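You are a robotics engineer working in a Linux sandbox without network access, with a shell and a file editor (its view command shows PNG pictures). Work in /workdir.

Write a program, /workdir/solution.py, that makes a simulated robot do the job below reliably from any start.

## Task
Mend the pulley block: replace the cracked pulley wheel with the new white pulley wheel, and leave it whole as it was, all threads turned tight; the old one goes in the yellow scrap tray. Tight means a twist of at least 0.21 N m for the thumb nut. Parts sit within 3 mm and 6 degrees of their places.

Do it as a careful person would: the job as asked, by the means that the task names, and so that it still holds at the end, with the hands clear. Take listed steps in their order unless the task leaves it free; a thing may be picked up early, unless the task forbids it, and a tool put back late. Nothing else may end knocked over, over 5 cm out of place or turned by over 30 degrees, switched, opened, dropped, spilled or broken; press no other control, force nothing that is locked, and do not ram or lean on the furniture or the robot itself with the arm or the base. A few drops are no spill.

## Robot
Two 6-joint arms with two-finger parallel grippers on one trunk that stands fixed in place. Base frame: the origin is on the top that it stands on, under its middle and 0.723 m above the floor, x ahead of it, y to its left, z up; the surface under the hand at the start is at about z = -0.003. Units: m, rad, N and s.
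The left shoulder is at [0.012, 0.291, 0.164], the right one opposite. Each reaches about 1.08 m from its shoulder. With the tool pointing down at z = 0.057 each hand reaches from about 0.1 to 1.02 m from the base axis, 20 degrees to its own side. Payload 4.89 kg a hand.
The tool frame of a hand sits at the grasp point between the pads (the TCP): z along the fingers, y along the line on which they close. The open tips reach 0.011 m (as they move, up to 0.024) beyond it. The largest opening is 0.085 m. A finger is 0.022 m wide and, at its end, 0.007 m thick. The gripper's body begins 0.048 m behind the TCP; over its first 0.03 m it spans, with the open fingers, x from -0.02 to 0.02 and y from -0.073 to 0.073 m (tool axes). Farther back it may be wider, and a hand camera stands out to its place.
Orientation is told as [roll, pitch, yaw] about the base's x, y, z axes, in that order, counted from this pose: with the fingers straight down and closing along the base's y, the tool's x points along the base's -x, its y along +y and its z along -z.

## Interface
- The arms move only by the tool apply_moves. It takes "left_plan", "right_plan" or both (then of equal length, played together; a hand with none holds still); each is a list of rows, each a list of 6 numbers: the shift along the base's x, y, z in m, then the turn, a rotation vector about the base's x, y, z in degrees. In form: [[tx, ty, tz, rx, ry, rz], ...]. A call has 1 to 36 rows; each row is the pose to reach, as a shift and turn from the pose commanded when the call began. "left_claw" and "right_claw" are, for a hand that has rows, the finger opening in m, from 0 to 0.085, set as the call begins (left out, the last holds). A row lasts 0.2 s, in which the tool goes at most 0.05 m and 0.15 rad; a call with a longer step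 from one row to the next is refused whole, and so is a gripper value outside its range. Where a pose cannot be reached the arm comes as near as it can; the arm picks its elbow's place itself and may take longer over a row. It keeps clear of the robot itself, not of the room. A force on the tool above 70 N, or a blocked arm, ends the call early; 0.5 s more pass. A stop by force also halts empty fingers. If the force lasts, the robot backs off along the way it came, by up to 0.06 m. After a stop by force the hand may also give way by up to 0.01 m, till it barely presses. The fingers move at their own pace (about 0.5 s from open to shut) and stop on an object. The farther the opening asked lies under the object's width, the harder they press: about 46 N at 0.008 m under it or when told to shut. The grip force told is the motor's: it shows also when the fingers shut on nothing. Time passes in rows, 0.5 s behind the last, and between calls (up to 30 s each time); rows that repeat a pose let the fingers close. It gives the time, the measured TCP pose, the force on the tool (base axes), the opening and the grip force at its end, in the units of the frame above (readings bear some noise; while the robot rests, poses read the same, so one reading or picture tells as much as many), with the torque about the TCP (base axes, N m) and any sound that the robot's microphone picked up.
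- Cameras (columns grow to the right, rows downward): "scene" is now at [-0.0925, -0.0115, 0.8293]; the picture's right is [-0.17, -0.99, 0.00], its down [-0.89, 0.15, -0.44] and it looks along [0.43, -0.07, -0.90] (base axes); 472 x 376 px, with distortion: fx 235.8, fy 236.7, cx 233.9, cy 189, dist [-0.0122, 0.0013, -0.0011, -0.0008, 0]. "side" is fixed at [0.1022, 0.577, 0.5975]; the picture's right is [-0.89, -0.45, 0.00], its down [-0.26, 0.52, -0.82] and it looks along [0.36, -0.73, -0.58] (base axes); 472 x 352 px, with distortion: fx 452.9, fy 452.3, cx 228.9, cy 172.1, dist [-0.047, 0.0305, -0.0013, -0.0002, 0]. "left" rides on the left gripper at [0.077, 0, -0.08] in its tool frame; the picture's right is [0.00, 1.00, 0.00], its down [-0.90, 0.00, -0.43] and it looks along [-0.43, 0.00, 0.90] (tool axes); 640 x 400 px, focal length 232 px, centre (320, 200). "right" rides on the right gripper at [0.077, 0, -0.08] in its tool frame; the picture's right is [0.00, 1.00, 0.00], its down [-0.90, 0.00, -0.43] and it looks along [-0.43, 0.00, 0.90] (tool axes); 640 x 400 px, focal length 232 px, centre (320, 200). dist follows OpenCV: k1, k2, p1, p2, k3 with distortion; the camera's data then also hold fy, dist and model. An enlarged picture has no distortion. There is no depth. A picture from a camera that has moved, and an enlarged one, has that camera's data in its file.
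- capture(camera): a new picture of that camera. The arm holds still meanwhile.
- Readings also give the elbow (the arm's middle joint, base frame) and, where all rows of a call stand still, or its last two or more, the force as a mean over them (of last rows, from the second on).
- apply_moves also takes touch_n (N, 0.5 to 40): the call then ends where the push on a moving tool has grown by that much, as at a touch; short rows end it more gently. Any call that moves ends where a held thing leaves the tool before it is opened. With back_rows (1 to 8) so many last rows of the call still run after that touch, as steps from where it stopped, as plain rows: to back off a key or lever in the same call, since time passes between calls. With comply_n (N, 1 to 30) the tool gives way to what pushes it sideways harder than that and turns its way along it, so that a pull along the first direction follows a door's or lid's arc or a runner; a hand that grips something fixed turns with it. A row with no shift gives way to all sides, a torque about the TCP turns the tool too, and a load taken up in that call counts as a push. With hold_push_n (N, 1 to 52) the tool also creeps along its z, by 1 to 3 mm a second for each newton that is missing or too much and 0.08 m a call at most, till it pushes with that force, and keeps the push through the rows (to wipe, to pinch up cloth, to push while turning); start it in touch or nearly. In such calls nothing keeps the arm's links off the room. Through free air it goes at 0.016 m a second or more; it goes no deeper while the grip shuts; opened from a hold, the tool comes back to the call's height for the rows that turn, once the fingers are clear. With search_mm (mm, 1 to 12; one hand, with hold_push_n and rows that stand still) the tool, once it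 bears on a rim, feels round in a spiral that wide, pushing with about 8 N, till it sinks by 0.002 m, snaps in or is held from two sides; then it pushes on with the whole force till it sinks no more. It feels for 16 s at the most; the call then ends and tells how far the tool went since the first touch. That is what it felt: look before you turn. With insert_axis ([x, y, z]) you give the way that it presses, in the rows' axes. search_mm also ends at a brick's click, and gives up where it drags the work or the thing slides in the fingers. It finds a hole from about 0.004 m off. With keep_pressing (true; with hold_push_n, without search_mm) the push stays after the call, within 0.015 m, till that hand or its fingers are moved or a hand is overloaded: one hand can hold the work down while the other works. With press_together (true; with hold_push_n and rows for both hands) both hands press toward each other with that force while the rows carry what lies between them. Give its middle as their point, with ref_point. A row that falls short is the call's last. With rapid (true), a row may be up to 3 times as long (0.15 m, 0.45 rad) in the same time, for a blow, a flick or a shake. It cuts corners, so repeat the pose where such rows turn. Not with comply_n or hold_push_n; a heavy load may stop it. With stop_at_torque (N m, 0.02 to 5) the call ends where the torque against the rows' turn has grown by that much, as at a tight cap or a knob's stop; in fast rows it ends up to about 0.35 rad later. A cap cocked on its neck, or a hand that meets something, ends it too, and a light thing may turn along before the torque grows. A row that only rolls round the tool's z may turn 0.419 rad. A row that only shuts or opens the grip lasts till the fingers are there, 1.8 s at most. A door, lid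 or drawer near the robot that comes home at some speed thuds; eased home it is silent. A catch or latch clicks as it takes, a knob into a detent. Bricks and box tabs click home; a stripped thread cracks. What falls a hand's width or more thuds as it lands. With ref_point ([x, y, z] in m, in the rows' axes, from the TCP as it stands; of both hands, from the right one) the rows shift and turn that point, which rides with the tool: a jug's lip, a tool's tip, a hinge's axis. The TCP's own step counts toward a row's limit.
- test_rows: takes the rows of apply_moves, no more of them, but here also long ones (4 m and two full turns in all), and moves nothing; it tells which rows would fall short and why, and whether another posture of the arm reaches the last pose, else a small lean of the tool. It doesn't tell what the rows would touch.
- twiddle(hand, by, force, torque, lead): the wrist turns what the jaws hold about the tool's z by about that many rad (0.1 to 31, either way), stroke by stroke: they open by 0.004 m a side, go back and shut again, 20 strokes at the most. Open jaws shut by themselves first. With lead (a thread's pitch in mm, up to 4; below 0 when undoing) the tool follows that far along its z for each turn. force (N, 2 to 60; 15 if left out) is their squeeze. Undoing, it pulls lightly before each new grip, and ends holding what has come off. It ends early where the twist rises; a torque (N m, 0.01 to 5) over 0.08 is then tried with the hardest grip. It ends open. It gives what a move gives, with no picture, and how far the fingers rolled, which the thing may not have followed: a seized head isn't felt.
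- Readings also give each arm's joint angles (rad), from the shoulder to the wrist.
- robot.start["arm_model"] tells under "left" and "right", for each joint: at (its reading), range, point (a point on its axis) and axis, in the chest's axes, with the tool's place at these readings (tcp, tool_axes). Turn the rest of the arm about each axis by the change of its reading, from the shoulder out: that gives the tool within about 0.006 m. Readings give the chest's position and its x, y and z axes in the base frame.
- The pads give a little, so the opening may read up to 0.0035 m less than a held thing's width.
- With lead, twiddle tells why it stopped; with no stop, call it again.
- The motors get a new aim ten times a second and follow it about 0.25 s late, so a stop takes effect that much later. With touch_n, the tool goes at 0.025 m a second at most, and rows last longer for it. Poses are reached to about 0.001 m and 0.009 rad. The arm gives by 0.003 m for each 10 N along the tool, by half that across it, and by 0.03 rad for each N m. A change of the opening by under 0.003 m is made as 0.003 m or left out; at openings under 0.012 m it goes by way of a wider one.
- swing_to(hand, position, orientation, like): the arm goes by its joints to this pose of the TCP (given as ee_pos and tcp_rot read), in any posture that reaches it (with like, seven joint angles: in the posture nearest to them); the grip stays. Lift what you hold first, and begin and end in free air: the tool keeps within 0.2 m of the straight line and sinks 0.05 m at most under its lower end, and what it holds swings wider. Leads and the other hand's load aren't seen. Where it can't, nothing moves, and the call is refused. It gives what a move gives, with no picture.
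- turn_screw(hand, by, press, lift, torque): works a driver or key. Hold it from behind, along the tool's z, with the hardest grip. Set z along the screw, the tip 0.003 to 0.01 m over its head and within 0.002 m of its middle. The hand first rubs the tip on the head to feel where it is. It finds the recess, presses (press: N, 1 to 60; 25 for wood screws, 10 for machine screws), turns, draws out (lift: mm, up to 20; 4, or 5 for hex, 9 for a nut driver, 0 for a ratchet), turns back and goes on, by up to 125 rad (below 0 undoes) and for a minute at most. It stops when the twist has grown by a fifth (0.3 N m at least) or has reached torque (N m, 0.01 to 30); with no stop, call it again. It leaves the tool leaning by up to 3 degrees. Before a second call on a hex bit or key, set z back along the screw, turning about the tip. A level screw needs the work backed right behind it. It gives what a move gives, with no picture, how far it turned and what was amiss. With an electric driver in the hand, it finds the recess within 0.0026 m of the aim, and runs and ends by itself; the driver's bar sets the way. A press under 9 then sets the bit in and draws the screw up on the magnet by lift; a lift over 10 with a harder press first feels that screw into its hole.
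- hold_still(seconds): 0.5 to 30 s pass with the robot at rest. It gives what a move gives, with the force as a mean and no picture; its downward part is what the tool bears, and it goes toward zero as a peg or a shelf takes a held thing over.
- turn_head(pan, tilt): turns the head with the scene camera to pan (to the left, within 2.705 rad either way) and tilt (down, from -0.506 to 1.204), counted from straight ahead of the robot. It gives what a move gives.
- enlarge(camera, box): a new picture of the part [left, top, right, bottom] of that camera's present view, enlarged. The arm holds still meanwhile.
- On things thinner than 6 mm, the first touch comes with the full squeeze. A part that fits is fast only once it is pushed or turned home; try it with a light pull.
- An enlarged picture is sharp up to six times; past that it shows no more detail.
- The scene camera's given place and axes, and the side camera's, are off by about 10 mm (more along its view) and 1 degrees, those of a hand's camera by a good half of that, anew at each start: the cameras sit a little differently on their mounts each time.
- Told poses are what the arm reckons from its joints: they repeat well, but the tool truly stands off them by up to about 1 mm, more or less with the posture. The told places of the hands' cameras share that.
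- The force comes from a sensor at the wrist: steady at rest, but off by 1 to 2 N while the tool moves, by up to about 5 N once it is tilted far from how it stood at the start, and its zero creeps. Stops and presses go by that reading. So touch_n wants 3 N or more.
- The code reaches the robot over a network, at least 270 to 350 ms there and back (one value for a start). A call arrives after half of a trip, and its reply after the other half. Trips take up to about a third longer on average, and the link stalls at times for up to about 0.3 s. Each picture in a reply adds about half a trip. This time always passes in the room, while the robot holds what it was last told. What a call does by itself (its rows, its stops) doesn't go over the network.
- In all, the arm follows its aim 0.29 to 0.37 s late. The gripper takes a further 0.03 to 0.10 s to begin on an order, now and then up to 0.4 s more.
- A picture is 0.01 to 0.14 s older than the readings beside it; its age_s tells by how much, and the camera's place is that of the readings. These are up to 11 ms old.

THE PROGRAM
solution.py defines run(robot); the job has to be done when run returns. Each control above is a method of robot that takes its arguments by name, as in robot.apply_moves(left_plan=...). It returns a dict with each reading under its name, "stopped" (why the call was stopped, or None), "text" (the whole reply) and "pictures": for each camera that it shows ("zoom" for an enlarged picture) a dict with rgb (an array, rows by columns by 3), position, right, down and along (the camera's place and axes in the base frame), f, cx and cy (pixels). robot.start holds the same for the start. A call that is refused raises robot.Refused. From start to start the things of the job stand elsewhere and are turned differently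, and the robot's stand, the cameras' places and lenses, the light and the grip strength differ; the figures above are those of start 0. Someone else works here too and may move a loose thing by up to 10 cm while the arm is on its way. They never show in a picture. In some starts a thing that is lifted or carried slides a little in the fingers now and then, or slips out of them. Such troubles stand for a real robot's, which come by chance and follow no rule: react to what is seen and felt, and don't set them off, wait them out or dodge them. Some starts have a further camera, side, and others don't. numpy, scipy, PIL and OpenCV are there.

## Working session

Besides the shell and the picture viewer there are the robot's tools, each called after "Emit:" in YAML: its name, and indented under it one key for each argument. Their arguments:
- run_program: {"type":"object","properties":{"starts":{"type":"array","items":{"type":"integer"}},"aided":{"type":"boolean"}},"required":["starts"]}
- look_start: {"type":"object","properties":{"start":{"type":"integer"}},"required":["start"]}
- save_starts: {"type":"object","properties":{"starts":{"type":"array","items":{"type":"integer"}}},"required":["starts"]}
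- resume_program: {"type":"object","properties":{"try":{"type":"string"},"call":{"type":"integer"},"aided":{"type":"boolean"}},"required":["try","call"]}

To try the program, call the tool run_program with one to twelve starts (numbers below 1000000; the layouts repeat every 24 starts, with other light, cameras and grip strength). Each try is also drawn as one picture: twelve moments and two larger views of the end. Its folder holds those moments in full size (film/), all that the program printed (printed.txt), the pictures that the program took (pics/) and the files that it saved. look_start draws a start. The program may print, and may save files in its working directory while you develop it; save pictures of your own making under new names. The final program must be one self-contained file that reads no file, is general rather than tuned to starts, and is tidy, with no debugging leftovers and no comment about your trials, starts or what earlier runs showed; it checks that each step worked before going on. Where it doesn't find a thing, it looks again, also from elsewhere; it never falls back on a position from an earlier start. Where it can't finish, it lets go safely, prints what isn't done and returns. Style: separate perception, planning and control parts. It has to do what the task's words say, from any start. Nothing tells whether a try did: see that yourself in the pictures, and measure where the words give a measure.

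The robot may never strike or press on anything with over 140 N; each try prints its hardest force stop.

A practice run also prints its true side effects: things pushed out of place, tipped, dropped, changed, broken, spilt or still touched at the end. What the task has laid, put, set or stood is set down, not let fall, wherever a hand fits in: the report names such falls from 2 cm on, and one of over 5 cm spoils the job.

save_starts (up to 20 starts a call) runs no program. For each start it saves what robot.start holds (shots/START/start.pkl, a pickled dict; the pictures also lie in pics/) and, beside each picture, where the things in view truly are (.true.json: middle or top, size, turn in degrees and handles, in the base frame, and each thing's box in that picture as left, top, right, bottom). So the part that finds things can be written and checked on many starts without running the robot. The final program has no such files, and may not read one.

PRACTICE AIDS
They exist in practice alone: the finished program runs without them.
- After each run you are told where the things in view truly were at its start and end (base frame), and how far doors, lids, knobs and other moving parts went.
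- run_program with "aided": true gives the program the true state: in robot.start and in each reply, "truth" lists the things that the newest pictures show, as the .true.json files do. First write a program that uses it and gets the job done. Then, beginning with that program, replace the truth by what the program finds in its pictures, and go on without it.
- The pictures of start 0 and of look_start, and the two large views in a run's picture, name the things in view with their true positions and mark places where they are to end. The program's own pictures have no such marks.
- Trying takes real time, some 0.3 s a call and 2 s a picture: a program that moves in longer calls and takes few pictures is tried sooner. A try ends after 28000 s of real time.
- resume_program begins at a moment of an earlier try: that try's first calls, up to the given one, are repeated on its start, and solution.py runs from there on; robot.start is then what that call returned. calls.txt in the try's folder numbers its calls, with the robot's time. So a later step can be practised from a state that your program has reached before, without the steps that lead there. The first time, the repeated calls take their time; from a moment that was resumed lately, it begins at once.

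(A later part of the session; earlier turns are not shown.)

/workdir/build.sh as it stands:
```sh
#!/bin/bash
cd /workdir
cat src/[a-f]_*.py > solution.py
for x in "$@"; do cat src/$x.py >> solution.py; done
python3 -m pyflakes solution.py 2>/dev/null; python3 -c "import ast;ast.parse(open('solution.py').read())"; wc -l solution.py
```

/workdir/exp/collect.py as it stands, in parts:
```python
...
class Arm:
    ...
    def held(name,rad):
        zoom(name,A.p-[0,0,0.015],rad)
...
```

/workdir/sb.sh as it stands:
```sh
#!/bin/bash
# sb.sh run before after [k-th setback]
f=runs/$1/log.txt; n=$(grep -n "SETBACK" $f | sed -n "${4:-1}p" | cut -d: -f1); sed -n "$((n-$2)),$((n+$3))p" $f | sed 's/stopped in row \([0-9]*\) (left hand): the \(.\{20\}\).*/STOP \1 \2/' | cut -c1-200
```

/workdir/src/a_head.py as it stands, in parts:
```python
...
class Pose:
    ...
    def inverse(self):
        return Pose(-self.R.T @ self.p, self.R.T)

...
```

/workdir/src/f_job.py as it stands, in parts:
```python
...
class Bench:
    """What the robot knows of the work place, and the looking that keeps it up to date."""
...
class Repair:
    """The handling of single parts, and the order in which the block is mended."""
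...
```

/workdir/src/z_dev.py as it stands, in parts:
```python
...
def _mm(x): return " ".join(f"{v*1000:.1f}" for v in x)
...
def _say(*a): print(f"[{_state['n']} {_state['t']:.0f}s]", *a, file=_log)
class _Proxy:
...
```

```bash
cd /workdir && cat > src/z_fault.py <<'EOF'

# ---- dev only: lets parts fall on purpose, to test the recovery
import os, random
_F = dict(bench=None, plan=None, claw=0.085, done=set(), rng=None)
_init = Bench.__init__
def _init2(s, robot):
    _init(s, robot); _F["bench"] = s
    _F["rng"] = random.Random(int(abs(robot.start["left_ee_pos"][0] * 1e4) + robot.start["pictures"]["scene"]["rgb"].sum()))
Bench.__init__ = _init2
_transfer = Repair.transfer
def _transfer2(s, part, put):
    rng = _F["rng"]
    _F["plan"] = [rng.choice([0, 1, 1, 2, 2]), rng.random()] if rng.random() < 0.45 else None
    return _transfer(s, part, put)
Repair.transfer = _transfer2
_get = _Proxy.__getattr__
def _get2(s, name):
    call = _get(s, name)
    if name != "apply_moves": return call
    def faulty(**kw):
        _F["claw"] = kw.get("left_claw", _F["claw"]); b, plan = _F["bench"], _F["plan"]
        if not (plan and b.held and set(kw) == {"left_plan"}): return call(**kw)
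        plan[0] -= 1
        if plan[0] >= 0: return call(**kw)
        _F["plan"] = None
        rows = np.array(kw["left_plan"]); k = int(plan[1] * (len(rows) - 2))
        call(left_plan=rows[:k + 1].tolist())
        call(left_plan=(rows[k + 1:k + 5] - rows[k]).tolist(), left_claw=b.arm.opening + 0.006)
        r = call(left_plan=[[0] * 6], left_claw=_F["claw"])
        c = _get(s, "capture")(camera="left"); key = b.held.name.split()[-1]
        _say("FAULT", b.held.name, "tcp", _mm(b.block.inverse()(r["left_ee_pos"])), [(t["name"], _mm(b.block.inverse()(t["centre"])), t.get("tilt")) for t in c["truth"] if key in t["name"]])
        r["stopped"] = "the held thing left the tool"
        return r
    return faulty
_Proxy.__getattr__ = _get2
EOF
./build.sh z_dev z_fault
```

```text
1512 solution.py
```

Emit:
run_program:
  starts: [2,4,13,16,6,8]
  aided: true

```text
start 2: the program ran to its end; ended at 602 s after 327 calls; force stops 0; side effects: block worn was dropped, not set down; picture: runs/013_start2/film.png
truly, at the start (base frame, m): pulley wheel middle [0.219, -0.234, 0.012], turned 137.0 degrees; pulley wheel middle [0.283, -0.065, 0.037], turned -89.0 degrees; pulley cover middle [0.283, -0.065, 0.054], turned -89.0 degrees; distance sleeve middle [0.283, -0.003, 0.028], turned -89.0 degrees; distance sleeve middle [0.284, -0.127, 0.028], turned -89.0 degrees; thumb nut middle [0.283, -0.003, 0.068], turned -89.0 degrees; thumb nut middle [0.284, -0.127, 0.068], turned -89.0 degrees; cracked pulley wheel middle [0.283, -0.065, 0.017], turned -89.0 degrees; yellow scrap tray top [0.412, 0.071, 0.006], turned -89.0 degrees; pulley block leaflet middle [0.623, -0.062, 0.126], turned -89.0 degrees; orange sock middle [0.523, -0.389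, 0.012], its own corners (two of the hem, then the upper outer ends) [[0.44, -0.43, 0.003], [0.537, -0.414, 0.019], [0.52, -0.4, -0.001], [0.531, -0.345, -0.001]], the middle of its top edge [0.528, -0.337, 0.023], 38% lying open; orange sock middle [0.284, -0.418, 0.022], its own corners (two of the hem, then the upper outer ends) [[0.252, -0.469, 0.003], [0.317, -0.381, 0.001], [0.28, -0.361, -0.001], [0.334, -0.384, 0.007]], the middle of its top edge [0.31, -0.452, 0.025], 28% lying open; sock tray middle [0.506, -0.388, 0.006], turned -89.0 degrees; linen tray middle [0.287, -0.415, 0.006], turned -89.0 degrees; scrap tray middle [0.412, 0.071, 0.015], turned -89.0 degrees; napkin middle [0.552, 0.275, 0.01], its own corners [[0.587, 0.247, -0.001], [0.491, 0.232, -0.006], [0.488, 0.318, 0.037], [0.594, 0.273, -0.006]], 25% lying open
truly, at the end (base frame, m): pulley wheel middle [0.219, -0.234, 0.012], turned 137.0 degrees; pulley wheel middle [0.462, -0.087, 0.012], turned 1.0 degrees; pulley cover middle [0.367, -0.208, 0.007], turned 1.0 degrees; distance sleeve middle [0.282, -0.003, 0.028], turned -89.0 degrees; distance sleeve middle [0.285, -0.126, 0.028], turned -89.0 degrees; thumb nut middle [0.402, -0.064, 0.011], turned 5.0 degrees; thumb nut middle [0.402, -0.124, 0.011], turned 115.0 degrees; cracked pulley wheel middle [0.346, -0.008, 0.012], turned -124.0 degrees; yellow scrap tray top [0.413, 0.072, 0.006], turned -90.0 degrees; pulley plate middle [0.284, -0.065, 0.038], turned -89.0 degrees; pulley block board middle [0.353, -0.064, 0.001], turned -89.0 degrees; scrap tray middle [0.413, 0.072, 0.015], turned -90.0 degrees; pulley block leaflet middle [0.623, -0.062, 0.126], turned -89.0 degrees; orange sock middle [0.523, -0.389, 0.012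], its own corners (two of the hem, then the upper outer ends) [[0.44, -0.43, 0.003], [0.537, -0.414, 0.019], [0.52, -0.4, -0.001], [0.531, -0.345, -0.001]], the middle of its top edge [0.528, -0.337, 0.023], 38% lying open; sock tray middle [0.506, -0.388, 0.006], turned -89.0 degrees; face cloth middle [0.409, 0.281, 0.017], its own corners [[0.431, 0.229, 0.022], [0.375, 0.277, -0.004], [0.397, 0.218, -0.001], [0.515, 0.293, -0.004]], 24% lying open
Trying again: the left thumb nut is not in the fingers.
Trying again: the right thumb nut is not in the fingers.
Trying again: the cover is not in the fingers.
Trying again: the left hand did not get to its place.
Trying again: the fingers met something on their way to the cracked wheel.
Trying again: the fingers met something on their way to the cracked wheel.
Trying again: the fingers met something on their way to the cracked wheel.
Stopped, because the fingers met something on their way to the cracked wheel. Not done: scrap the cracked wheel, fit the wheels, fit the cover, tighten the thumb nuts.
sim 602.0 real 639

start 4: the program ran to its end; ended at 1003 s after 553 calls; force stops 0; side effects: none; picture: runs/013_start4/film.png
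truly, at the start (base frame, m): pulley wheel middle [0.233, -0.046, 0.017], turned 53.0 degrees; pulley wheel middle [0.319, -0.026, 0.042], turned -88.0 degrees; pulley cover middle [0.319, -0.026, 0.059], turned -88.0 degrees; distance sleeve middle [0.316, 0.036, 0.033], turned -88.0 degrees; thumb nut middle [0.316, 0.036, 0.072], turned -88.0 degrees; thumb nut middle [0.321, -0.088, 0.072], turned -88.0 degrees; cracked pulley wheel middle [0.319, -0.026, 0.022], turned -88.0 degrees; yellow scrap tray top [0.443, 0.114, 0.011], turned -88.0 degrees; pulley block leaflet middle [0.658, -0.012, 0.13], turned -88.0 degrees; scrap tray middle [0.443, 0.114, 0.019], turned -88.0 degrees; napkin middle [0.577, 0.323, 0.014], its own corners [[0.613, 0.295, 0.003], [0.517, 0.278, -0.002], [0.512, 0.364, 0.042], [0.619, 0.321, -0.002]], 25% lying open; face cloth middle [0.434, 0.324, 0.022], its own corners [[0.458, 0.273, 0.026], [0.401, 0.319, 0.0], [0.424, 0.261, 0.004], [0.54, 0.339, 0.0]], 24% lying open; orange sock middle [0.568, -0.342, 0.017], its own corners (two of the hem, then the upper outer ends) [[0.486, -0.386, 0.007], [0.583, -0.367, 0.024], [0.565, -0.353, 0.003], [0.575, -0.298, 0.003]], the middle of its top edge [0.572, -0.29, 0.028], 38% lying open; sock tray middle [0.551, -0.342, 0.01], turned -88.0 degrees; pulley block board middle [0.389, -0.023, 0.005], turned -88.0 degrees; orange sock middle [0.33, -0.379, 0.026], its own corners (two of the hem, then the upper outer ends) [[0.3, -0.43, 0.007], [0.361, -0.34, 0.006], [0.324, -0.321, 0.003], [0.379, -0.343, 0.012]], the middle of its top edge [0.357, -0.411, 0.03], 28% lying open
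truly, at the end (base frame, m): pulley wheel middle [0.318, -0.041, 0.022], turned -5.0 degrees; pulley wheel middle [0.318, -0.041, 0.042], turned -11.0 degrees; pulley cover middle [0.319, -0.041, 0.059], turned -86.0 degrees; distance sleeve middle [0.315, 0.021, 0.033], turned -86.0 degrees; distance sleeve middle [0.322, -0.104, 0.033], turned -87.0 degrees; thumb nut middle [0.314, 0.021, 0.08], turned 143.0 degrees; thumb nut middle [0.44, -0.093, 0.015], turned 19.0 degrees; cracked pulley wheel middle [0.441, 0.103, 0.021], turned -87.0 degrees; yellow scrap tray top [0.441, 0.104, 0.011], turned -87.0 degrees; pulley plate middle [0.318, -0.041, 0.042], turned -86.0 degrees; pulley block board middle [0.388, -0.036, 0.005], turned -87.0 degrees; scrap tray middle [0.441, 0.104, 0.019], turned -87.0 degrees; tea towel middle [0.278, 0.309, 0.016], its own corners [[0.297, 0.356, 0.031], [0.24, 0.331, -0.001], [0.176, 0.239, 0.015], [0.347, 0.228, -0.001]], 22% lying open; orange sock middle [0.33, -0.379, 0.026], its own corners (two of the hem, then the upper outer ends) [[0.3, -0.43, 0.007], [0.361, -0.34, 0.006], [0.324, -0.321, 0.003], [0.379, -0.343, 0.012]], the middle of its top edge [0.357, -0.411, 0.03], 28% lying open; orange sock middle [0.568, -0.342, 0.017], its own corners (two of the hem, then the upper outer ends) [[0.486, -0.386, 0.007], [0.583, -0.367, 0.024], [0.565, -0.353, 0.003], [0.575, -0.298, 0.003]], the middle of its top edge [0.572, -0.29, 0.028], 38% lying open; sock tray middle [0.551, -0.342, 0.01], turned -88.0 degrees
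Trying again: the right thumb nut is not in the fingers.
Trying again: the wheel is not in the fingers.
Trying again: the wheel is not in the fingers.
Trying again: the left thumb nut is not in the fingers.
Trying again: the left thumb nut did not go on.
Trying again: the left thumb nut found no footing.
Trying again: a thumb nut did not get tight.
Stopped, because a thumb nut did not get tight. Not done: tighten the thumb nuts.
sim 1002.4 real 1224

start 13: the program ran to its end; ended at 961 s after 510 calls; force stops 0; side effects: none; picture: runs/013_start13/film.png
truly, at the start (base frame, m): pulley wheel middle [0.364, -0.084, 0.015], turned 145.0 degrees; pulley wheel middle [0.275, -0.07, 0.04], turned -91.0 degrees; pulley cover middle [0.275, -0.07, 0.057], turned -91.0 degrees; distance sleeve middle [0.276, -0.008, 0.031], turned -91.0 degrees; thumb nut middle [0.276, -0.008, 0.071], turned -91.0 degrees; thumb nut middle [0.274, -0.132, 0.071], turned -91.0 degrees; cracked pulley wheel middle [0.275, -0.07, 0.02], turned -91.0 degrees; yellow scrap tray top [0.408, 0.062, 0.009], turned -91.0 degrees; pulley block leaflet middle [0.614, -0.077, 0.129], turned -91.0 degrees; orange sock middle [0.504, -0.401, 0.015], its own corners (two of the hem, then the upper outer ends) [[0.42, -0.439, 0.006], [0.518, -0.427, 0.023], [0.501, -0.412, 0.002], [0.514, -0.357, 0.002]], the middle of its top edge [0.511, -0.349, 0.027], 38% lying open; scrap tray middle [0.408, 0.062, 0.018], turned -91.0 degrees; napkin middle [0.554, 0.262, 0.013], its own corners [[0.588, 0.233, 0.002], [0.491, 0.221, -0.003], [0.491, 0.307, 0.04], [0.596, 0.258, -0.003]], 25% lying open; sock tray middle [0.488, -0.399, 0.009], turned -91.0 degrees; face cloth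 middle [0.411, 0.272, 0.02], its own corners [[0.432, 0.22, 0.025], [0.378, 0.27, -0.001], [0.397, 0.21, 0.002], [0.517, 0.28, -0.001]], 24% lying open; pulley block board middle [0.345, -0.071, 0.004], turned -91.0 degrees; pulley plate middle [0.275, -0.07, 0.041], turned -91.0 degrees
truly, at the end (base frame, m): pulley wheel middle [0.275, -0.07, 0.02], turned -156.0 degrees; pulley wheel middle [0.274, -0.07, 0.04], turned -91.0 degrees; pulley cover middle [0.275, -0.07, 0.057], turned -91.0 degrees; distance sleeve middle [0.277, -0.008, 0.031], turned -92.0 degrees; distance sleeve middle [0.273, -0.132, 0.031], turned -92.0 degrees; thumb nut middle [0.277, -0.008, 0.071], turned 4.0 degrees; thumb nut middle [0.273, -0.132, 0.071], turned 4.0 degrees; cracked pulley wheel middle [0.408, 0.061, 0.019], turned -88.0 degrees; yellow scrap tray top [0.408, 0.062, 0.009], turned -91.0 degrees; pulley plate middle [0.275, -0.07, 0.041], turned -92.0 degrees; pulley block board middle [0.345, -0.071, 0.004], turned -91.0 degrees; scrap tray middle [0.408, 0.062, 0.018], turned -91.0 degrees; orange sock middle [0.504, -0.401, 0.015], its own corners (two of the hem, then the upper outer ends) [[0.42, -0.439, 0.006], [0.518, -0.427, 0.023], [0.501, -0.412, 0.002], [0.514, -0.357, 0.002]], the middle of its top edge [0.511, -0.349, 0.027], 38% lying open; sock tray middle [0.488, -0.399, 0.009], turned -91.0 degrees; orange sock middle [0.264, -0.423, 0.025], its own corners (two of the hem, then the upper outer ends) [[0.231, -0.472, 0.006], [0.298, -0.387, 0.004], [0.262, -0.365, 0.002], [0.316, -0.39, 0.011]], the middle of its top edge [0.29, -0.457, 0.028], 28% lying open; pulley block leaflet middle [0.614, -0.077, 0.129], turned -91.0 degrees
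Trying again: the cover is not in the fingers.
Trying again: the wheel is not in the fingers.
Trying again: the cracked wheel is not in the fingers.
The left thumb nut is tightened to 0.32 N m.
Trying again: the right thumb nut has moved.
The right thumb nut is tightened to 0.30 N m.
The pulley block is mended.
sim 960.9 real 1155

start 16: the program ran to its end; ended at 929 s after 495 calls; force stops 0; side effects: none; picture: runs/013_start16/film.png
truly, at the start (base frame, m): pulley wheel middle [0.199, -0.064, 0.018], turned -156.0 degrees; pulley wheel middle [0.281, -0.079, 0.043], turned -88.0 degrees; pulley cover middle [0.281, -0.079, 0.06], turned -88.0 degrees; distance sleeve middle [0.279, -0.017, 0.034], turned -88.0 degrees; distance sleeve middle [0.282, -0.141, 0.034], turned -88.0 degrees; thumb nut middle [0.279, -0.017, 0.073], turned -88.0 degrees; thumb nut middle [0.282, -0.141, 0.073], turned -88.0 degrees; cracked pulley wheel middle [0.281, -0.079, 0.023], turned -88.0 degrees; yellow scrap tray top [0.407, 0.059, 0.012], turned -88.0 degrees; pulley block leaflet middle [0.62, -0.071, 0.131], turned -88.0 degrees; orange sock middle [0.526, -0.399, 0.018], its own corners (two of the hem, then the upper outer ends) [[0.444, -0.442, 0.008], [0.541, -0.424, 0.025], [0.523, -0.41, 0.004], [0.533, -0.355, 0.004]], the middle of its top edge [0.53, -0.347, 0.029], 38% lying open; sock tray middle [0.509, -0.399, 0.011], turned -88.0 degrees; scrap tray middle [0.407, 0.059, 0.02], turned -88.0 degrees; napkin middle [0.544, 0.265, 0.015], its own corners [[0.579, 0.237, 0.004], [0.483, 0.221, -0.001], [0.479, 0.307, 0.043], [0.586, 0.263, -0.001]], 25% lying open; pulley block board middle [0.351, -0.078, 0.006], turned -88.0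 degrees; orange sock middle [0.287, -0.433, 0.027], its own corners (two of the hem, then the upper outer ends) [[0.257, -0.484, 0.008], [0.319, -0.395, 0.007], [0.283, -0.375, 0.004], [0.337, -0.398, 0.013]], the middle of its top edge [0.314, -0.466, 0.031], 28% lying open
truly, at the end (base frame, m): pulley wheel middle [0.281, -0.079, 0.023], turned -82.0 degrees; pulley wheel middle [0.28, -0.079, 0.043], turned -142.0 degrees; pulley cover middle [0.281, -0.079, 0.06], turned -89.0 degrees; distance sleeve middle [0.279, -0.017, 0.034], turned -89.0 degrees; distance sleeve middle [0.282, -0.141, 0.034], turned -89.0 degrees; thumb nut middle [0.28, -0.017, 0.073], turned 0.0 degrees; thumb nut middle [0.282, -0.141, 0.073], turned 6.0 degrees; cracked pulley wheel middle [0.407, 0.059, 0.022], turned -89.0 degrees; yellow scrap tray top [0.407, 0.059, 0.012], turned -89.0 degrees; pulley plate middle [0.281, -0.079, 0.043], turned -89.0 degrees; pulley block board middle [0.351, -0.078, 0.006], turned -89.0 degrees; scrap tray middle [0.407, 0.059, 0.02], turned -89.0 degrees; orange sock middle [0.526, -0.399, 0.018], its own corners (two of the hem, then the upper outer ends) [[0.444, -0.442, 0.008], [0.541, -0.424, 0.025], [0.523, -0.41, 0.004], [0.533, -0.355, 0.004]], the middle of its top edge [0.53, -0.347, 0.029], 38% lying open; sock tray middle [0.509, -0.399, 0.011], turned -88.0 degrees; orange sock middle [0.287, -0.433, 0.027], its own corners (two of the hem, then the upper outer ends) [[0.257, -0.484, 0.008], [0.319, -0.395, 0.007], [0.283, -0.375, 0.004], [0.337, -0.398, 0.013]], the middle of its top edge [0.314, -0.466, 0.031], 28% lying open; pulley block leaflet middle [0.62, -0.071, 0.131], turned -88.0 degrees
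Trying again: the left thumb nut is not in the fingers.
Trying again: the wheel is not in the fingers.
Trying again: the cover is not in the fingers.
The left thumb nut is tightened to 0.34 N m.
The right thumb nut is tightened to 0.32 N m.
The pulley block is mended.
sim 928.6 real 1151

start 6: the program ran to its end; ended at 494 s after 249 calls; force stops 0; side effects: none; picture: runs/013_start6/film.png
truly, at the start (base frame, m): pulley wheel middle [0.237, -0.057, 0.015], turned -161.0 degrees; pulley wheel middle [0.312, 0.033, 0.04], turned -88.0 degrees; pulley cover middle [0.312, 0.033, 0.057], turned -88.0 degrees; distance sleeve middle [0.31, 0.095, 0.031], turned -88.0 degrees; thumb nut middle [0.31, 0.095, 0.071], turned -88.0 degrees; thumb nut middle [0.315, -0.029, 0.071], turned -88.0 degrees; cracked pulley wheel middle [0.312, 0.033, 0.02], turned -88.0 degrees; yellow scrap tray top [0.436, 0.173, 0.009], turned -88.0 degrees; orange sock middle [0.562, -0.283, 0.015], its own corners (two of the hem, then the upper outer ends) [[0.48, -0.327, 0.006], [0.577, -0.308, 0.023], [0.559, -0.294, 0.002], [0.569, -0.239, 0.002]], the middle of its top edge [0.565, -0.231, 0.027], 38% lying open; sock tray middle [0.545, -0.283, 0.009], turned -88.0 degrees; napkin middle [0.57, 0.382, 0.013], its own corners [[0.605, 0.354, 0.002], [0.51, 0.337, -0.003], [0.504, 0.423, 0.04], [0.612, 0.38, -0.003]], 25% lying open; pulley block leaflet middle [0.652, 0.047, 0.129], turned -88.0 degrees; orange sock middle [0.324, -0.32, 0.025], its own corners (two of the hem, then the upper outer ends) [[0.294, -0.371, 0.006], [0.355, -0.282, 0.004], [0.318, -0.262, 0.002], [0.373, -0.284, 0.011]], the middle of its top edge [0.351, -0.353, 0.028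], 28% lying open; linen tray middle [0.326, -0.317, 0.009], turned -88.0 degrees; face cloth middle [0.427, 0.383, 0.02], its own corners [[0.451, 0.332, 0.025], [0.393, 0.378, -0.001], [0.417, 0.32, 0.002], [0.532, 0.398, -0.001]], 24% lying open; scrap tray middle [0.436, 0.173, 0.018], turned -88.0 degrees
truly, at the end (base frame, m): pulley wheel middle [0.237, -0.057, 0.015], turned -161.0 degrees; pulley wheel middle [0.312, 0.034, 0.04], turned -87.0 degrees; pulley cover middle [0.372, -0.044, 0.025], turned -29.0 degrees; distance sleeve middle [0.31, 0.096, 0.031], turned -88.0 degrees; distance sleeve middle [0.314, -0.028, 0.031], turned -91.0 degrees; thumb nut middle [0.43, 0.038, 0.014], turned -20.0 degrees; thumb nut middle [0.433, -0.022, 0.014], turned 7.0 degrees; cracked pulley wheel middle [0.312, 0.034, 0.02], turned -88.0 degrees; yellow scrap tray top [0.436, 0.173, 0.009], turned -88.0 degrees; orange sock middle [0.324, -0.32, 0.025], its own corners (two of the hem, then the upper outer ends) [[0.294, -0.371, 0.006], [0.355, -0.282, 0.004], [0.318, -0.262, 0.002], [0.373, -0.284, 0.011]], the middle of its top edge [0.351, -0.353, 0.028], 28% lying open; linen tray middle [0.326, -0.317, 0.009], turned -88.0 degrees; pulley plate middle [0.312, 0.034, 0.041], turned -88.0 degrees; pulley block board middle [0.382, 0.036, 0.004], turned -88.0 degrees; orange sock middle [0.562, -0.283, 0.015], its own corners (two of the hem, then the upper outer ends) [[0.48, -0.327, 0.006], [0.577, -0.308, 0.023], [0.559, -0.294, 0.002], [0.569, -0.239, 0.002]], the middle of its top edge [0.565, -0.231, 0.027], 38% lying open; sock tray middle [0.545, -0.283, 0.009], turned -88.0 degrees
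Trying again: the left hand did not get to its place.
Trying again: the cover did not stay in one place.
Trying again: the cover did not stay in one place.
Trying again: the cover did not stay in one place.
Stopped, because the cover did not stay in one place. Not done: take the block apart, scrap the cracked wheel, fit the wheels, fit the cover, tighten the thumb nuts.
sim 494.0 real 535

start 8: the program ran to its end; ended at 923 s after 513 calls; force stops 0; side effects: none; picture: runs/013_start8/film.png
truly, at the start (base frame, m): pulley wheel middle [0.374, -0.201, 0.017], turned 86.0 degrees; pulley wheel middle [0.284, -0.058, 0.042], turned -86.0 degrees; pulley cover middle [0.284, -0.058, 0.059], turned -86.0 degrees; distance sleeve middle [0.279, 0.004, 0.033], turned -86.0 degrees; thumb nut middle [0.279, 0.004, 0.072], turned -86.0 degrees; thumb nut middle [0.288, -0.12, 0.072], turned -86.0 degrees; cracked pulley wheel middle [0.284, -0.058, 0.022], turned -86.0 degrees; yellow scrap tray top [0.404, 0.086, 0.011], turned -86.0 degrees; pulley block leaflet middle [0.622, -0.034, 0.13], turned -86.0 degrees; orange sock middle [0.543, -0.367, 0.016], its own corners (two of the hem, then the upper outer ends) [[0.463, -0.413, 0.007], [0.559, -0.391, 0.024], [0.54, -0.378, 0.003], [0.548, -0.322, 0.003]], the middle of its top edge [0.545, -0.314, 0.028], 38% lying open; sock tray middle [0.526, -0.367, 0.01], turned -86.0 degrees; scrap tray middle [0.404, 0.086, 0.019], turned -86.0 degrees; napkin middle [0.531, 0.298, 0.014], its own corners [[0.567, 0.272, 0.003], [0.472, 0.252, -0.002], [0.464, 0.337, 0.041], [0.573, 0.298, -0.002]], 25% lying open; orange sock middle [0.306, -0.411, 0.026], its own corners (two of the hem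, then the upper outer ends) [[0.278, -0.463, 0.007], [0.336, -0.371, 0.006], [0.299, -0.353, 0.003], [0.354, -0.374, 0.012]], the middle of its top edge [0.335, -0.443, 0.029], 28% lying open; face cloth middle [0.388, 0.295, 0.022], its own corners [[0.413, 0.245, 0.026], [0.354, 0.289, 0.0], [0.38, 0.231, 0.004], [0.493, 0.313, 0.0]], 24% lying open; pulley block board middle [0.353, -0.053, 0.005], turned -86.0 degrees
truly, at the end (base frame, m): pulley wheel middle [0.284, -0.058, 0.022], turned 85.0 degrees; pulley wheel middle [0.284, -0.058, 0.042], turned -90.0 degrees; pulley cover middle [0.284, -0.058, 0.059], turned -86.0 degrees; distance sleeve middle [0.28, 0.004, 0.033], turned -86.0 degrees; distance sleeve middle [0.288, -0.12, 0.033], turned -86.0 degrees; thumb nut middle [0.28, 0.004, 0.072], turned -6.0 degrees; thumb nut middle [0.288, -0.12, 0.072], turned 9.0 degrees; cracked pulley wheel middle [0.404, 0.085, 0.021], turned -84.0 degrees; yellow scrap tray top [0.404, 0.086, 0.011], turned -86.0 degrees; pulley plate middle [0.284, -0.058, 0.042], turned -86.0 degrees; pulley block board middle [0.354, -0.053, 0.005], turned -86.0 degrees; scrap tray middle [0.404, 0.086, 0.019], turned -86.0 degrees; orange sock middle [0.543, -0.367, 0.016], its own corners (two of the hem, then the upper outer ends) [[0.463, -0.413, 0.007], [0.559, -0.391, 0.024], [0.54, -0.378, 0.003], [0.548, -0.322, 0.003]], the middle of its top edge [0.545, -0.314, 0.028], 38% lying open; orange sock middle [0.306, -0.411, 0.026], its own corners (two of the hem, then the upper outer ends) [[0.278, -0.463, 0.007], [0.336, -0.371, 0.006], [0.299, -0.353, 0.003], [0.354, -0.374, 0.012]], the middle of its top edge [0.335, -0.443, 0.029], 28% lying open; sock tray middle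 [0.526, -0.367, 0.01], turned -86.0 degrees; pulley block leaflet middle [0.622, -0.034, 0.13], turned -86.0 degrees
Trying again: the right thumb nut is not in the fingers.
Trying again: the cover is not in the fingers.
Trying again: the wheel is not in the fingers.
Trying again: the cracked wheel is not in the fingers.
The left thumb nut is tightened to 0.34 N m.
The right thumb nut is tightened to 0.34 N m.
The pulley block is mended.
sim 923.1 real 1123
```

```bash
cd /workdir && grep FAULT runs/013_*/log.txt | sed 's/runs.013_start//; s/.log.txt//; s/pulley //g; s/thumb //g' | cut -c1-190; ./sb.sh 013_start2 6 0 5 | cut -c1-170; echo; ./sb.sh 013_start6 6 0 2 | cut -c1-150
```

```text
13:[168 336s] FAULT cover tcp -0.5 0.5 99.0 [('cover', '-0.4 0.2 51.8', 0)]
13:[212 402s] FAULT wheel tcp -144.0 -14.6 119.4 [('wheel', '12.8 89.5 9.8', 0), ('wheel', '-143.1 -14.7 9.8', 0), ('cracked wheel', '-0.4 -0.8 14.8', 0)]
13:[268 487s] FAULT cracked wheel tcp -0.6 -1.1 120.0 [('wheel', '12.8 89.5 9.8', 0), ('wheel', '-144.1 -13.8 9.8', 0), ('cracked wheel', '-0.4 -0.8 14.8', 0)]
16:[88 175s] FAULT left nut tcp -61.4 0.7 120.4 [('nut', '-61.1 -0.1 73.6', 0), ('nut', '63.0 0.3 65.6', 0)]
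16:[288 535s] FAULT wheel tcp 0.2 50.5 120.5 [('wheel', '-0.3 -0.1 15.6', 0), ('wheel', '2.2 78.9 10.6', 0), ('cracked wheel', '-134.3 130.1 14.6', 0)]
16:[338 610s] FAULT cover tcp 143.9 81.2 119.7 [('cover', '143.5 81.1 5.6', 0)]
2:[90 184s] FAULT left nut tcp -62.4 0.1 119.8 [('nut', '-61.5 -1.2 72.8', 0), ('nut', '62.6 -0.5 65.8', 0)]
2:[167 336s] FAULT right nut tcp 62.3 1.2 120.3 [('nut', '0.8 118.2 8.8', 0), ('nut', '62.6 0.5 72.8', 0)]
2:[210 409s] FAULT cover tcp -0.4 0.1 98.5 [('cover', '-0.4 0.2 51.8', 0)]
2:[279 522s] FAULT cracked wheel tcp -62.0 57.4 119.3 [('wheel', '168.9 -66.6 9.8', 0), ('wheel', '24.4 177.9 9.8', 0), ('cracked wheel', '-55.8 62.8 9.8', 0)]
4:[147 302s] FAULT right nut tcp 62.4 -0.1 119.6 [('nut', '0.7 118.5 8.5', 0), ('nut', '62.4 0.1 73.5', 0)]
4:[218 424s] FAULT wheel tcp 23.9 177.6 120.0 [('wheel', '17.3 -86.3 10.5', 0), ('wheel', '23.8 177.7 10.5', 0), ('cracked wheel', '-0.6 0.4 15.5', 0)]
4:[317 586s] FAULT wheel tcp 24.7 178.2 105.9 [('wheel', '0.8 0.9 15.5', 0), ('wheel', '23.3 179.1 10.5', 0), ('cracked wheel', '-132.9 130.6 14.5', 0)]
4:[384 697s] FAULT left nut tcp -0.4 50.3 120.1 [('nut', '27.6 117.3 8.5', 180), ('nut', '60.6 117.9 8.5', 0)]
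6:[172 368s] FAULT cover tcp 132.1 75.6 119.9 [('cover', '79.9 55.7 19.5', 92)]
8:[147 293s] FAULT right nut tcp 61.8 1.0 119.8 [('nut', '-0.2 118.1 8.4', 0), ('nut', '62.0 0.6 73.4', 0)]
8:[190 364s] FAULT cover tcp -0.9 0.4 98.5 [('cover', '-1.2 -0.1 52.4', 0)]
8:[231 425s] FAULT wheel tcp -0.9 -0.3 120.3 [('wheel', '148.6 79.9 10.4', 0), ('wheel', '-0.2 -0.2 35.4', 0), ('cracked wheel', '-1.2 -0.1 15.4', 0)]
8:[272 484s] FAULT cracked wheel tcp -0.6 -0.3 50.8 [('wheel', '148.6 79.9 10.4', 0), ('wheel', '-143.5 -14.4 10.4', 0), ('cracked wheel', '-0.2 -0.2 15.4', 0)]
[290 536s] best_fit brown 0.05 n3 f2 (346.0 -7.3 2.2 y-89.4 t0.0) s0.78 v1.00 err 0.0 0.7 0.2 cracked pulley wheel tilt 0
[290 536s] best_fit brown 0.05 n15 f5 (347.2 -7.1 -2.4 y-89.5 t2.4) s0.82 v1.00 err 1.5 1.2 -4.4 cracked pulley wheel tilt 0
[292 540s]   mv  6 31.8 56.4 -130.1 [0.0, 0.0, -0.1] {'left_claw': 0.085} -> 346.0 -7.2 122.6 [0.0, 0.0, 0.01] F [-0.4, 0.0, 0.8] Mz 0.03 w 0.0852 0.0 
[293 540s] best_fit brown 0.05 n3 f2 (345.8 -7.3 2.2 y-89.4 t0.0) s0.85 v1.00 err -0.2 0.7 0.2 cracked pulley wheel tilt 0
[294 542s]   mv  3 -0.2 -0.1 0.0 [0.0, 0.0, 0.0] {'left_claw': 0.062} -> 346.0 -7.3 122.7 [0.0, 0.0, 0.002] F [-0.6, 0.1, 0.6] Mz 0.03 w 0.0624 0.1 
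[295 547s]   mv  21 -0.2 0.0 -97.7 [0.0, 0.0, 0.5] {'touch_n': 4.0} -> 345.4 -7.7 45.3 [0.002, 0.0, 0.012] F [-0.3, 0.3, 1.6] Mz 0.03 w 0.0624 0.5 ["STOP 18 force on the 
[295 547s] SETBACK in take the fingers met something on their way to the cracked wheel

[188 396s]   mv  5 14.0 3.9 0.4 [-17.9, -0.2, -0.4] {'left_claw': 0.085} -> 338.2 -183.2 126.1 [0.005, 0.0, -3.098] F [-0.7, 0.6, 0.3] Mz 0.01 w 0.085
[189 396s] best_fit grey 0.16 n3 f2 (339.2 -184.6 3.0 y-177.4 t0.0) s0.39 v1.00 err 13.2 132.4 -1.0 linen tray tilt 0
[189 396s] best_fit grey 0.16 n15 f5 (325.4 -184.9 31.3 y-177.3 t9.7) s0.66 v0.88 err -0.7 131.3 27.3 linen tray tilt 0
[191 399s]   mv  4 -13.0 -5.9 -0.6 [9.9, -0.5, 0.2] {'left_claw': 0.085} -> 324.9 -188.8 125.5 [-0.168, 0.021, -3.1] F [1.5, 0.6, 0.9] Mz 0.03 w 0.085
[192 399s] best_fit grey 0.16 n3 f2 (326.7 -187.3 31.3 y-177.6 t9.7) s0.38 v1.00 err 0.6 128.9 27.3 linen tray tilt 0
[192 399s] best_fit grey 0.16 n15 f5 (340.8 -185.7 27.7 y-177.5 t11.6) s0.68 v0.94 err 14.8 130.3 23.6 linen tray tilt 0
[192 399s] SETBACK in take the cover did not stay in one place
```

```bash
cd /workdir && n=$(grep -n "FAULT left" runs/013_start4/log.txt | tail -1 | cut -d: -f1); tail -n +$n runs/013_start4/log.txt | grep -v "left_claw" | sed 's/stopped in row \([0-9]*\) (left hand): the \(.\{12\}\).*/STOP \1 \2/' | awk '/mv/{ if ($0 ~ /STOP|hold_push/) print; next} {print}' | cut -c1-185 | head -60
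```

```text
[384 697s] FAULT left thumb nut tcp -0.4 50.3 120.1 [('thumb nut', '27.6 117.3 8.5', 180), ('thumb nut', '60.6 117.9 8.5', 0)]
[385 697s] locate_block (317.8 -25.3 6.5 y-87.6 t0.0)err -1.2 0.7 -13.0 pulley wheel tilt 0
[386 700s] SETBACK in mount the left thumb nut is not in the fingers
[386 700s] STEP back_off
[390 706s] STEP take left thumb nut
[393 708s] best_fit red 0.028 n2 f2 (436.4 -46.1 7.1 y-88.0 t0.0) s0.58 v0.88 err -0.6 1.9 0.6 thumb nut tilt 180
[393 708s] best_fit red 0.028 n10 f5 (436.4 -48.9 3.6 y-88.1 t8.3) s0.80 v0.88 err -0.6 0.3 -3.0 thumb nut tilt 180
[396 711s] best_fit red 0.028 n2 f2 (436.2 -49.2 3.6 y-88.1 t8.3) s0.85 v0.89 err -0.8 -0.0 -3.0 thumb nut tilt 180
[399 718s] best_fit red 0.028 n2 f2 (436.4 -49.6 3.6 y-88.1 t8.3) s0.76 v0.73 err -0.5 -0.3 -3.0 thumb nut tilt 180
[399 718s] best_fit red 0.028 n10 f5 (436.2 -48.5 2.0 y-88.3 t1.5) s0.82 v0.74 err -0.7 -0.7 -4.5 thumb nut tilt 180
[404 726s] best_fit red 0.028 n30 f4 (435.7 -48.8 96.6 y-87.9 t1.0) s0.87 v0.67 err -0.2 0.3 -4.9 thumb nut tilt 180
[404 726s] find_held (-1.2 -0.5 -30.3 y0.0 t7.6)
[404 726s] STEP mount left thumb nut
[406 729s] locate_block (318.0 -25.4 6.5 y-87.6 t0.0)err -1.0 0.6 -13.0 pulley wheel tilt 0
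[408 731s] best_fit red 0.028 n30 f4 (316.0 36.4 97.0 y-87.6 t0.4) s0.81 v0.67 err -0.0 0.5 -4.5 thumb nut tilt 179
[408 731s] find_held (-1.2 -0.5 -30.3 y0.0 t7.6)
[410 734s] best_fit red 0.028 n30 f4 (315.6 37.4 90.2 y-87.6 t1.4) s0.81 v0.67 err -0.3 0.2 -4.3 thumb nut tilt 179
[410 734s] find_held (-1.2 -0.5 -30.3 y0.0 t7.6)
[413 739s] best_fit red 0.028 n30 f4 (316.0 37.0 67.0 y-87.6 t1.3) s0.82 v0.67 err 0.0 0.2 -4.5 thumb nut tilt 180
[413 739s] find_held (-1.2 -0.5 -30.3 y0.0 t7.6)
[413 739s] STEP feel_for_hole
[414 745s]   mv  3 0.0 0.0 0.0 [0.0, 0.0, 0.0] {'hold_push_n': 8, 'search_mm': 4, 'insert_axis': [0, 0, -1]} -> 315.0 38.3 96.1 [0.004, -0.131, -1.538] F [2.4, 0.3, 0.2] Mz -0.02 w 0.02
[416 746s] best_fit red 0.028 n30 f4 (315.3 31.3 64.5 y-88.1 t17.6) s0.83 v0.70 err -0.8 -2.1 -7.4 thumb nut tilt 180
[416 746s] find_held (-1.2 -0.5 -30.3 y0.0 t7.6)
[416 746s] SETBACK in mount the left thumb nut did not go on
[416 746s] STEP back_off
[418 750s] STEP park left thumb nut
[421 753s] is_bare True
[422 753s] best_fit red 0.028 n30 f4 (436.4 -20.9 96.0 y-87.6 t0.3) s0.81 v0.67 err -0.6 0.0 -5.5 thumb nut tilt 177
[422 753s] find_held (-1.2 -0.5 -30.3 y0.0 t7.6)
[425 762s] best_fit red 0.028 n30 f4 (436.7 -20.1 2.4 y-87.6 t1.7) s0.89 v0.67 err -0.3 -0.3 -5.1 thumb nut tilt 177
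[425 762s] find_held (-1.2 -0.5 -30.3 y0.0 t7.6)
[425 762s] SETBACK in park the left thumb nut found no footing
[425 762s] STEP back_off
[427 767s] STEP mount left thumb nut
[429 769s] locate_block (316.2 -22.4 6.5 y-87.5 t0.0)err -1.8 0.6 -16.0 pulley wheel tilt 2
[431 772s] best_fit red 0.028 n30 f4 (313.8 39.4 96.6 y-87.2 t1.3) s0.84 v0.67 err -0.2 0.2 -4.9 thumb nut tilt 177
[431 772s] find_held (-1.2 -0.5 -30.3 y0.0 t7.6)
[433 774s] best_fit red 0.028 n30 f4 (314.0 40.2 90.7 y-87.7 t0.9) s0.85 v0.67 err -0.0 0.1 -4.8 thumb nut tilt 178
[433 774s] find_held (-1.2 -0.5 -30.3 y0.0 t7.6)
[435 779s]   mv  7 0.0 0.0 -14.7 [0.0, 0.0, 0.0] {'touch_n': 5.0} -> 313.9 42.7 108.4 [0.0, -0.129, -1.524] F [0.4, 0.0, 1.1] Mz 0.01 w 0.026 35.0 ["STOP 4 force on the
[436 779s] best_fit red 0.028 n30 f4 (314.0 40.5 78.7 y-87.3 t0.4) s0.85 v0.67 err -0.0 0.4 -4.8 thumb nut tilt 177
[436 779s] find_held (-1.2 -0.5 -30.3 y0.0 t7.6)
[436 779s] STEP feel_for_hole
[437 785s]   mv  3 0.0 0.0 0.0 [0.0, 0.0, 0.0] {'hold_push_n': 8, 'search_mm': 4, 'insert_axis': [0, 0, -1]} -> 313.6 41.0 101.6 [-0.009, -0.138, -1.524] F [0.5, -1.0, 1.0] Mz 0.0 w 0.0
[438 786s]   mv  4 0.0 0.0 -6.1 [0.0, 0.0, 0.0] {'touch_n': 5.0} -> 313.6 41.0 101.6 [-0.009, -0.138, -1.524] F [0.4, -0.8, 0.8] Mz 0.0 w 0.026 35.1 ["STOP 3 force on the
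[439 786s] best_fit red 0.028 n30 f4 (313.6 39.0 72.3 y-87.3 t0.5) s0.85 v0.67 err -0.3 0.9 -4.2 thumb nut tilt 178
[439 786s] find_held (-1.2 -0.5 -30.3 y0.0 t7.6)
[441 791s]   mv  12 -0.0 -0.1 -0.9 [-1.4, -37.4, -267.4] {'stop_at_torque': 0.12} -> 312.5 40.5 100.8 [-0.047, 0.131, 1.101] F [0.7, -0.4, -3.5] Mz -0.01 w 0.0265 36.1 ['STOP 3 torque g
[474 855s] SETBACK in mount a thumb nut did not get tight
[474 855s] STEP back_off
[478 861s] STEP take left thumb nut
[481 865s] best_fit red 0.028 n2 f2 (313.0 34.8 63.5 y-87.5 t0.0) s0.50 v1.00 err -1.0 -3.2 -12.0 thumb nut tilt 178
[481 865s] best_fit red 0.028 n10 f5 (312.9 38.8 72.6 y-87.3 t3.6) s0.91 v1.00 err -0.6 0.9 -2.9 thumb nut tilt 178
[484 870s] best_fit red 0.028 n2 f2 (313.7 39.5 72.6 y-87.3 t0.0) s0.87 v1.00 err -0.3 1.5 -2.9 thumb nut tilt 178
[500 902s] best_fit red 0.028 n30 f4 (313.5 40.3 95.7 y95.4 t1.3) s0.94 v0.67 err -0.4 0.5 -5.8 thumb nut tilt 178
[500 902s] find_held (0.1 -0.5 -30.2 y0.0 t0.0)
[500 902s] STEP mount left thumb nut
[504 911s] locate_block (316.4 -19.3 6.5 y-87.1 t0.0)err -0.6 0.7 -16.0 pulley wheel tilt 2
[506 913s] best_fit red 0.028 n30 f4 (313.7 42.2 96.6 y-87.3 t0.6) s0.90 v0.67 err -0.4 0.1 -4.9 thumb nut tilt 178
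```

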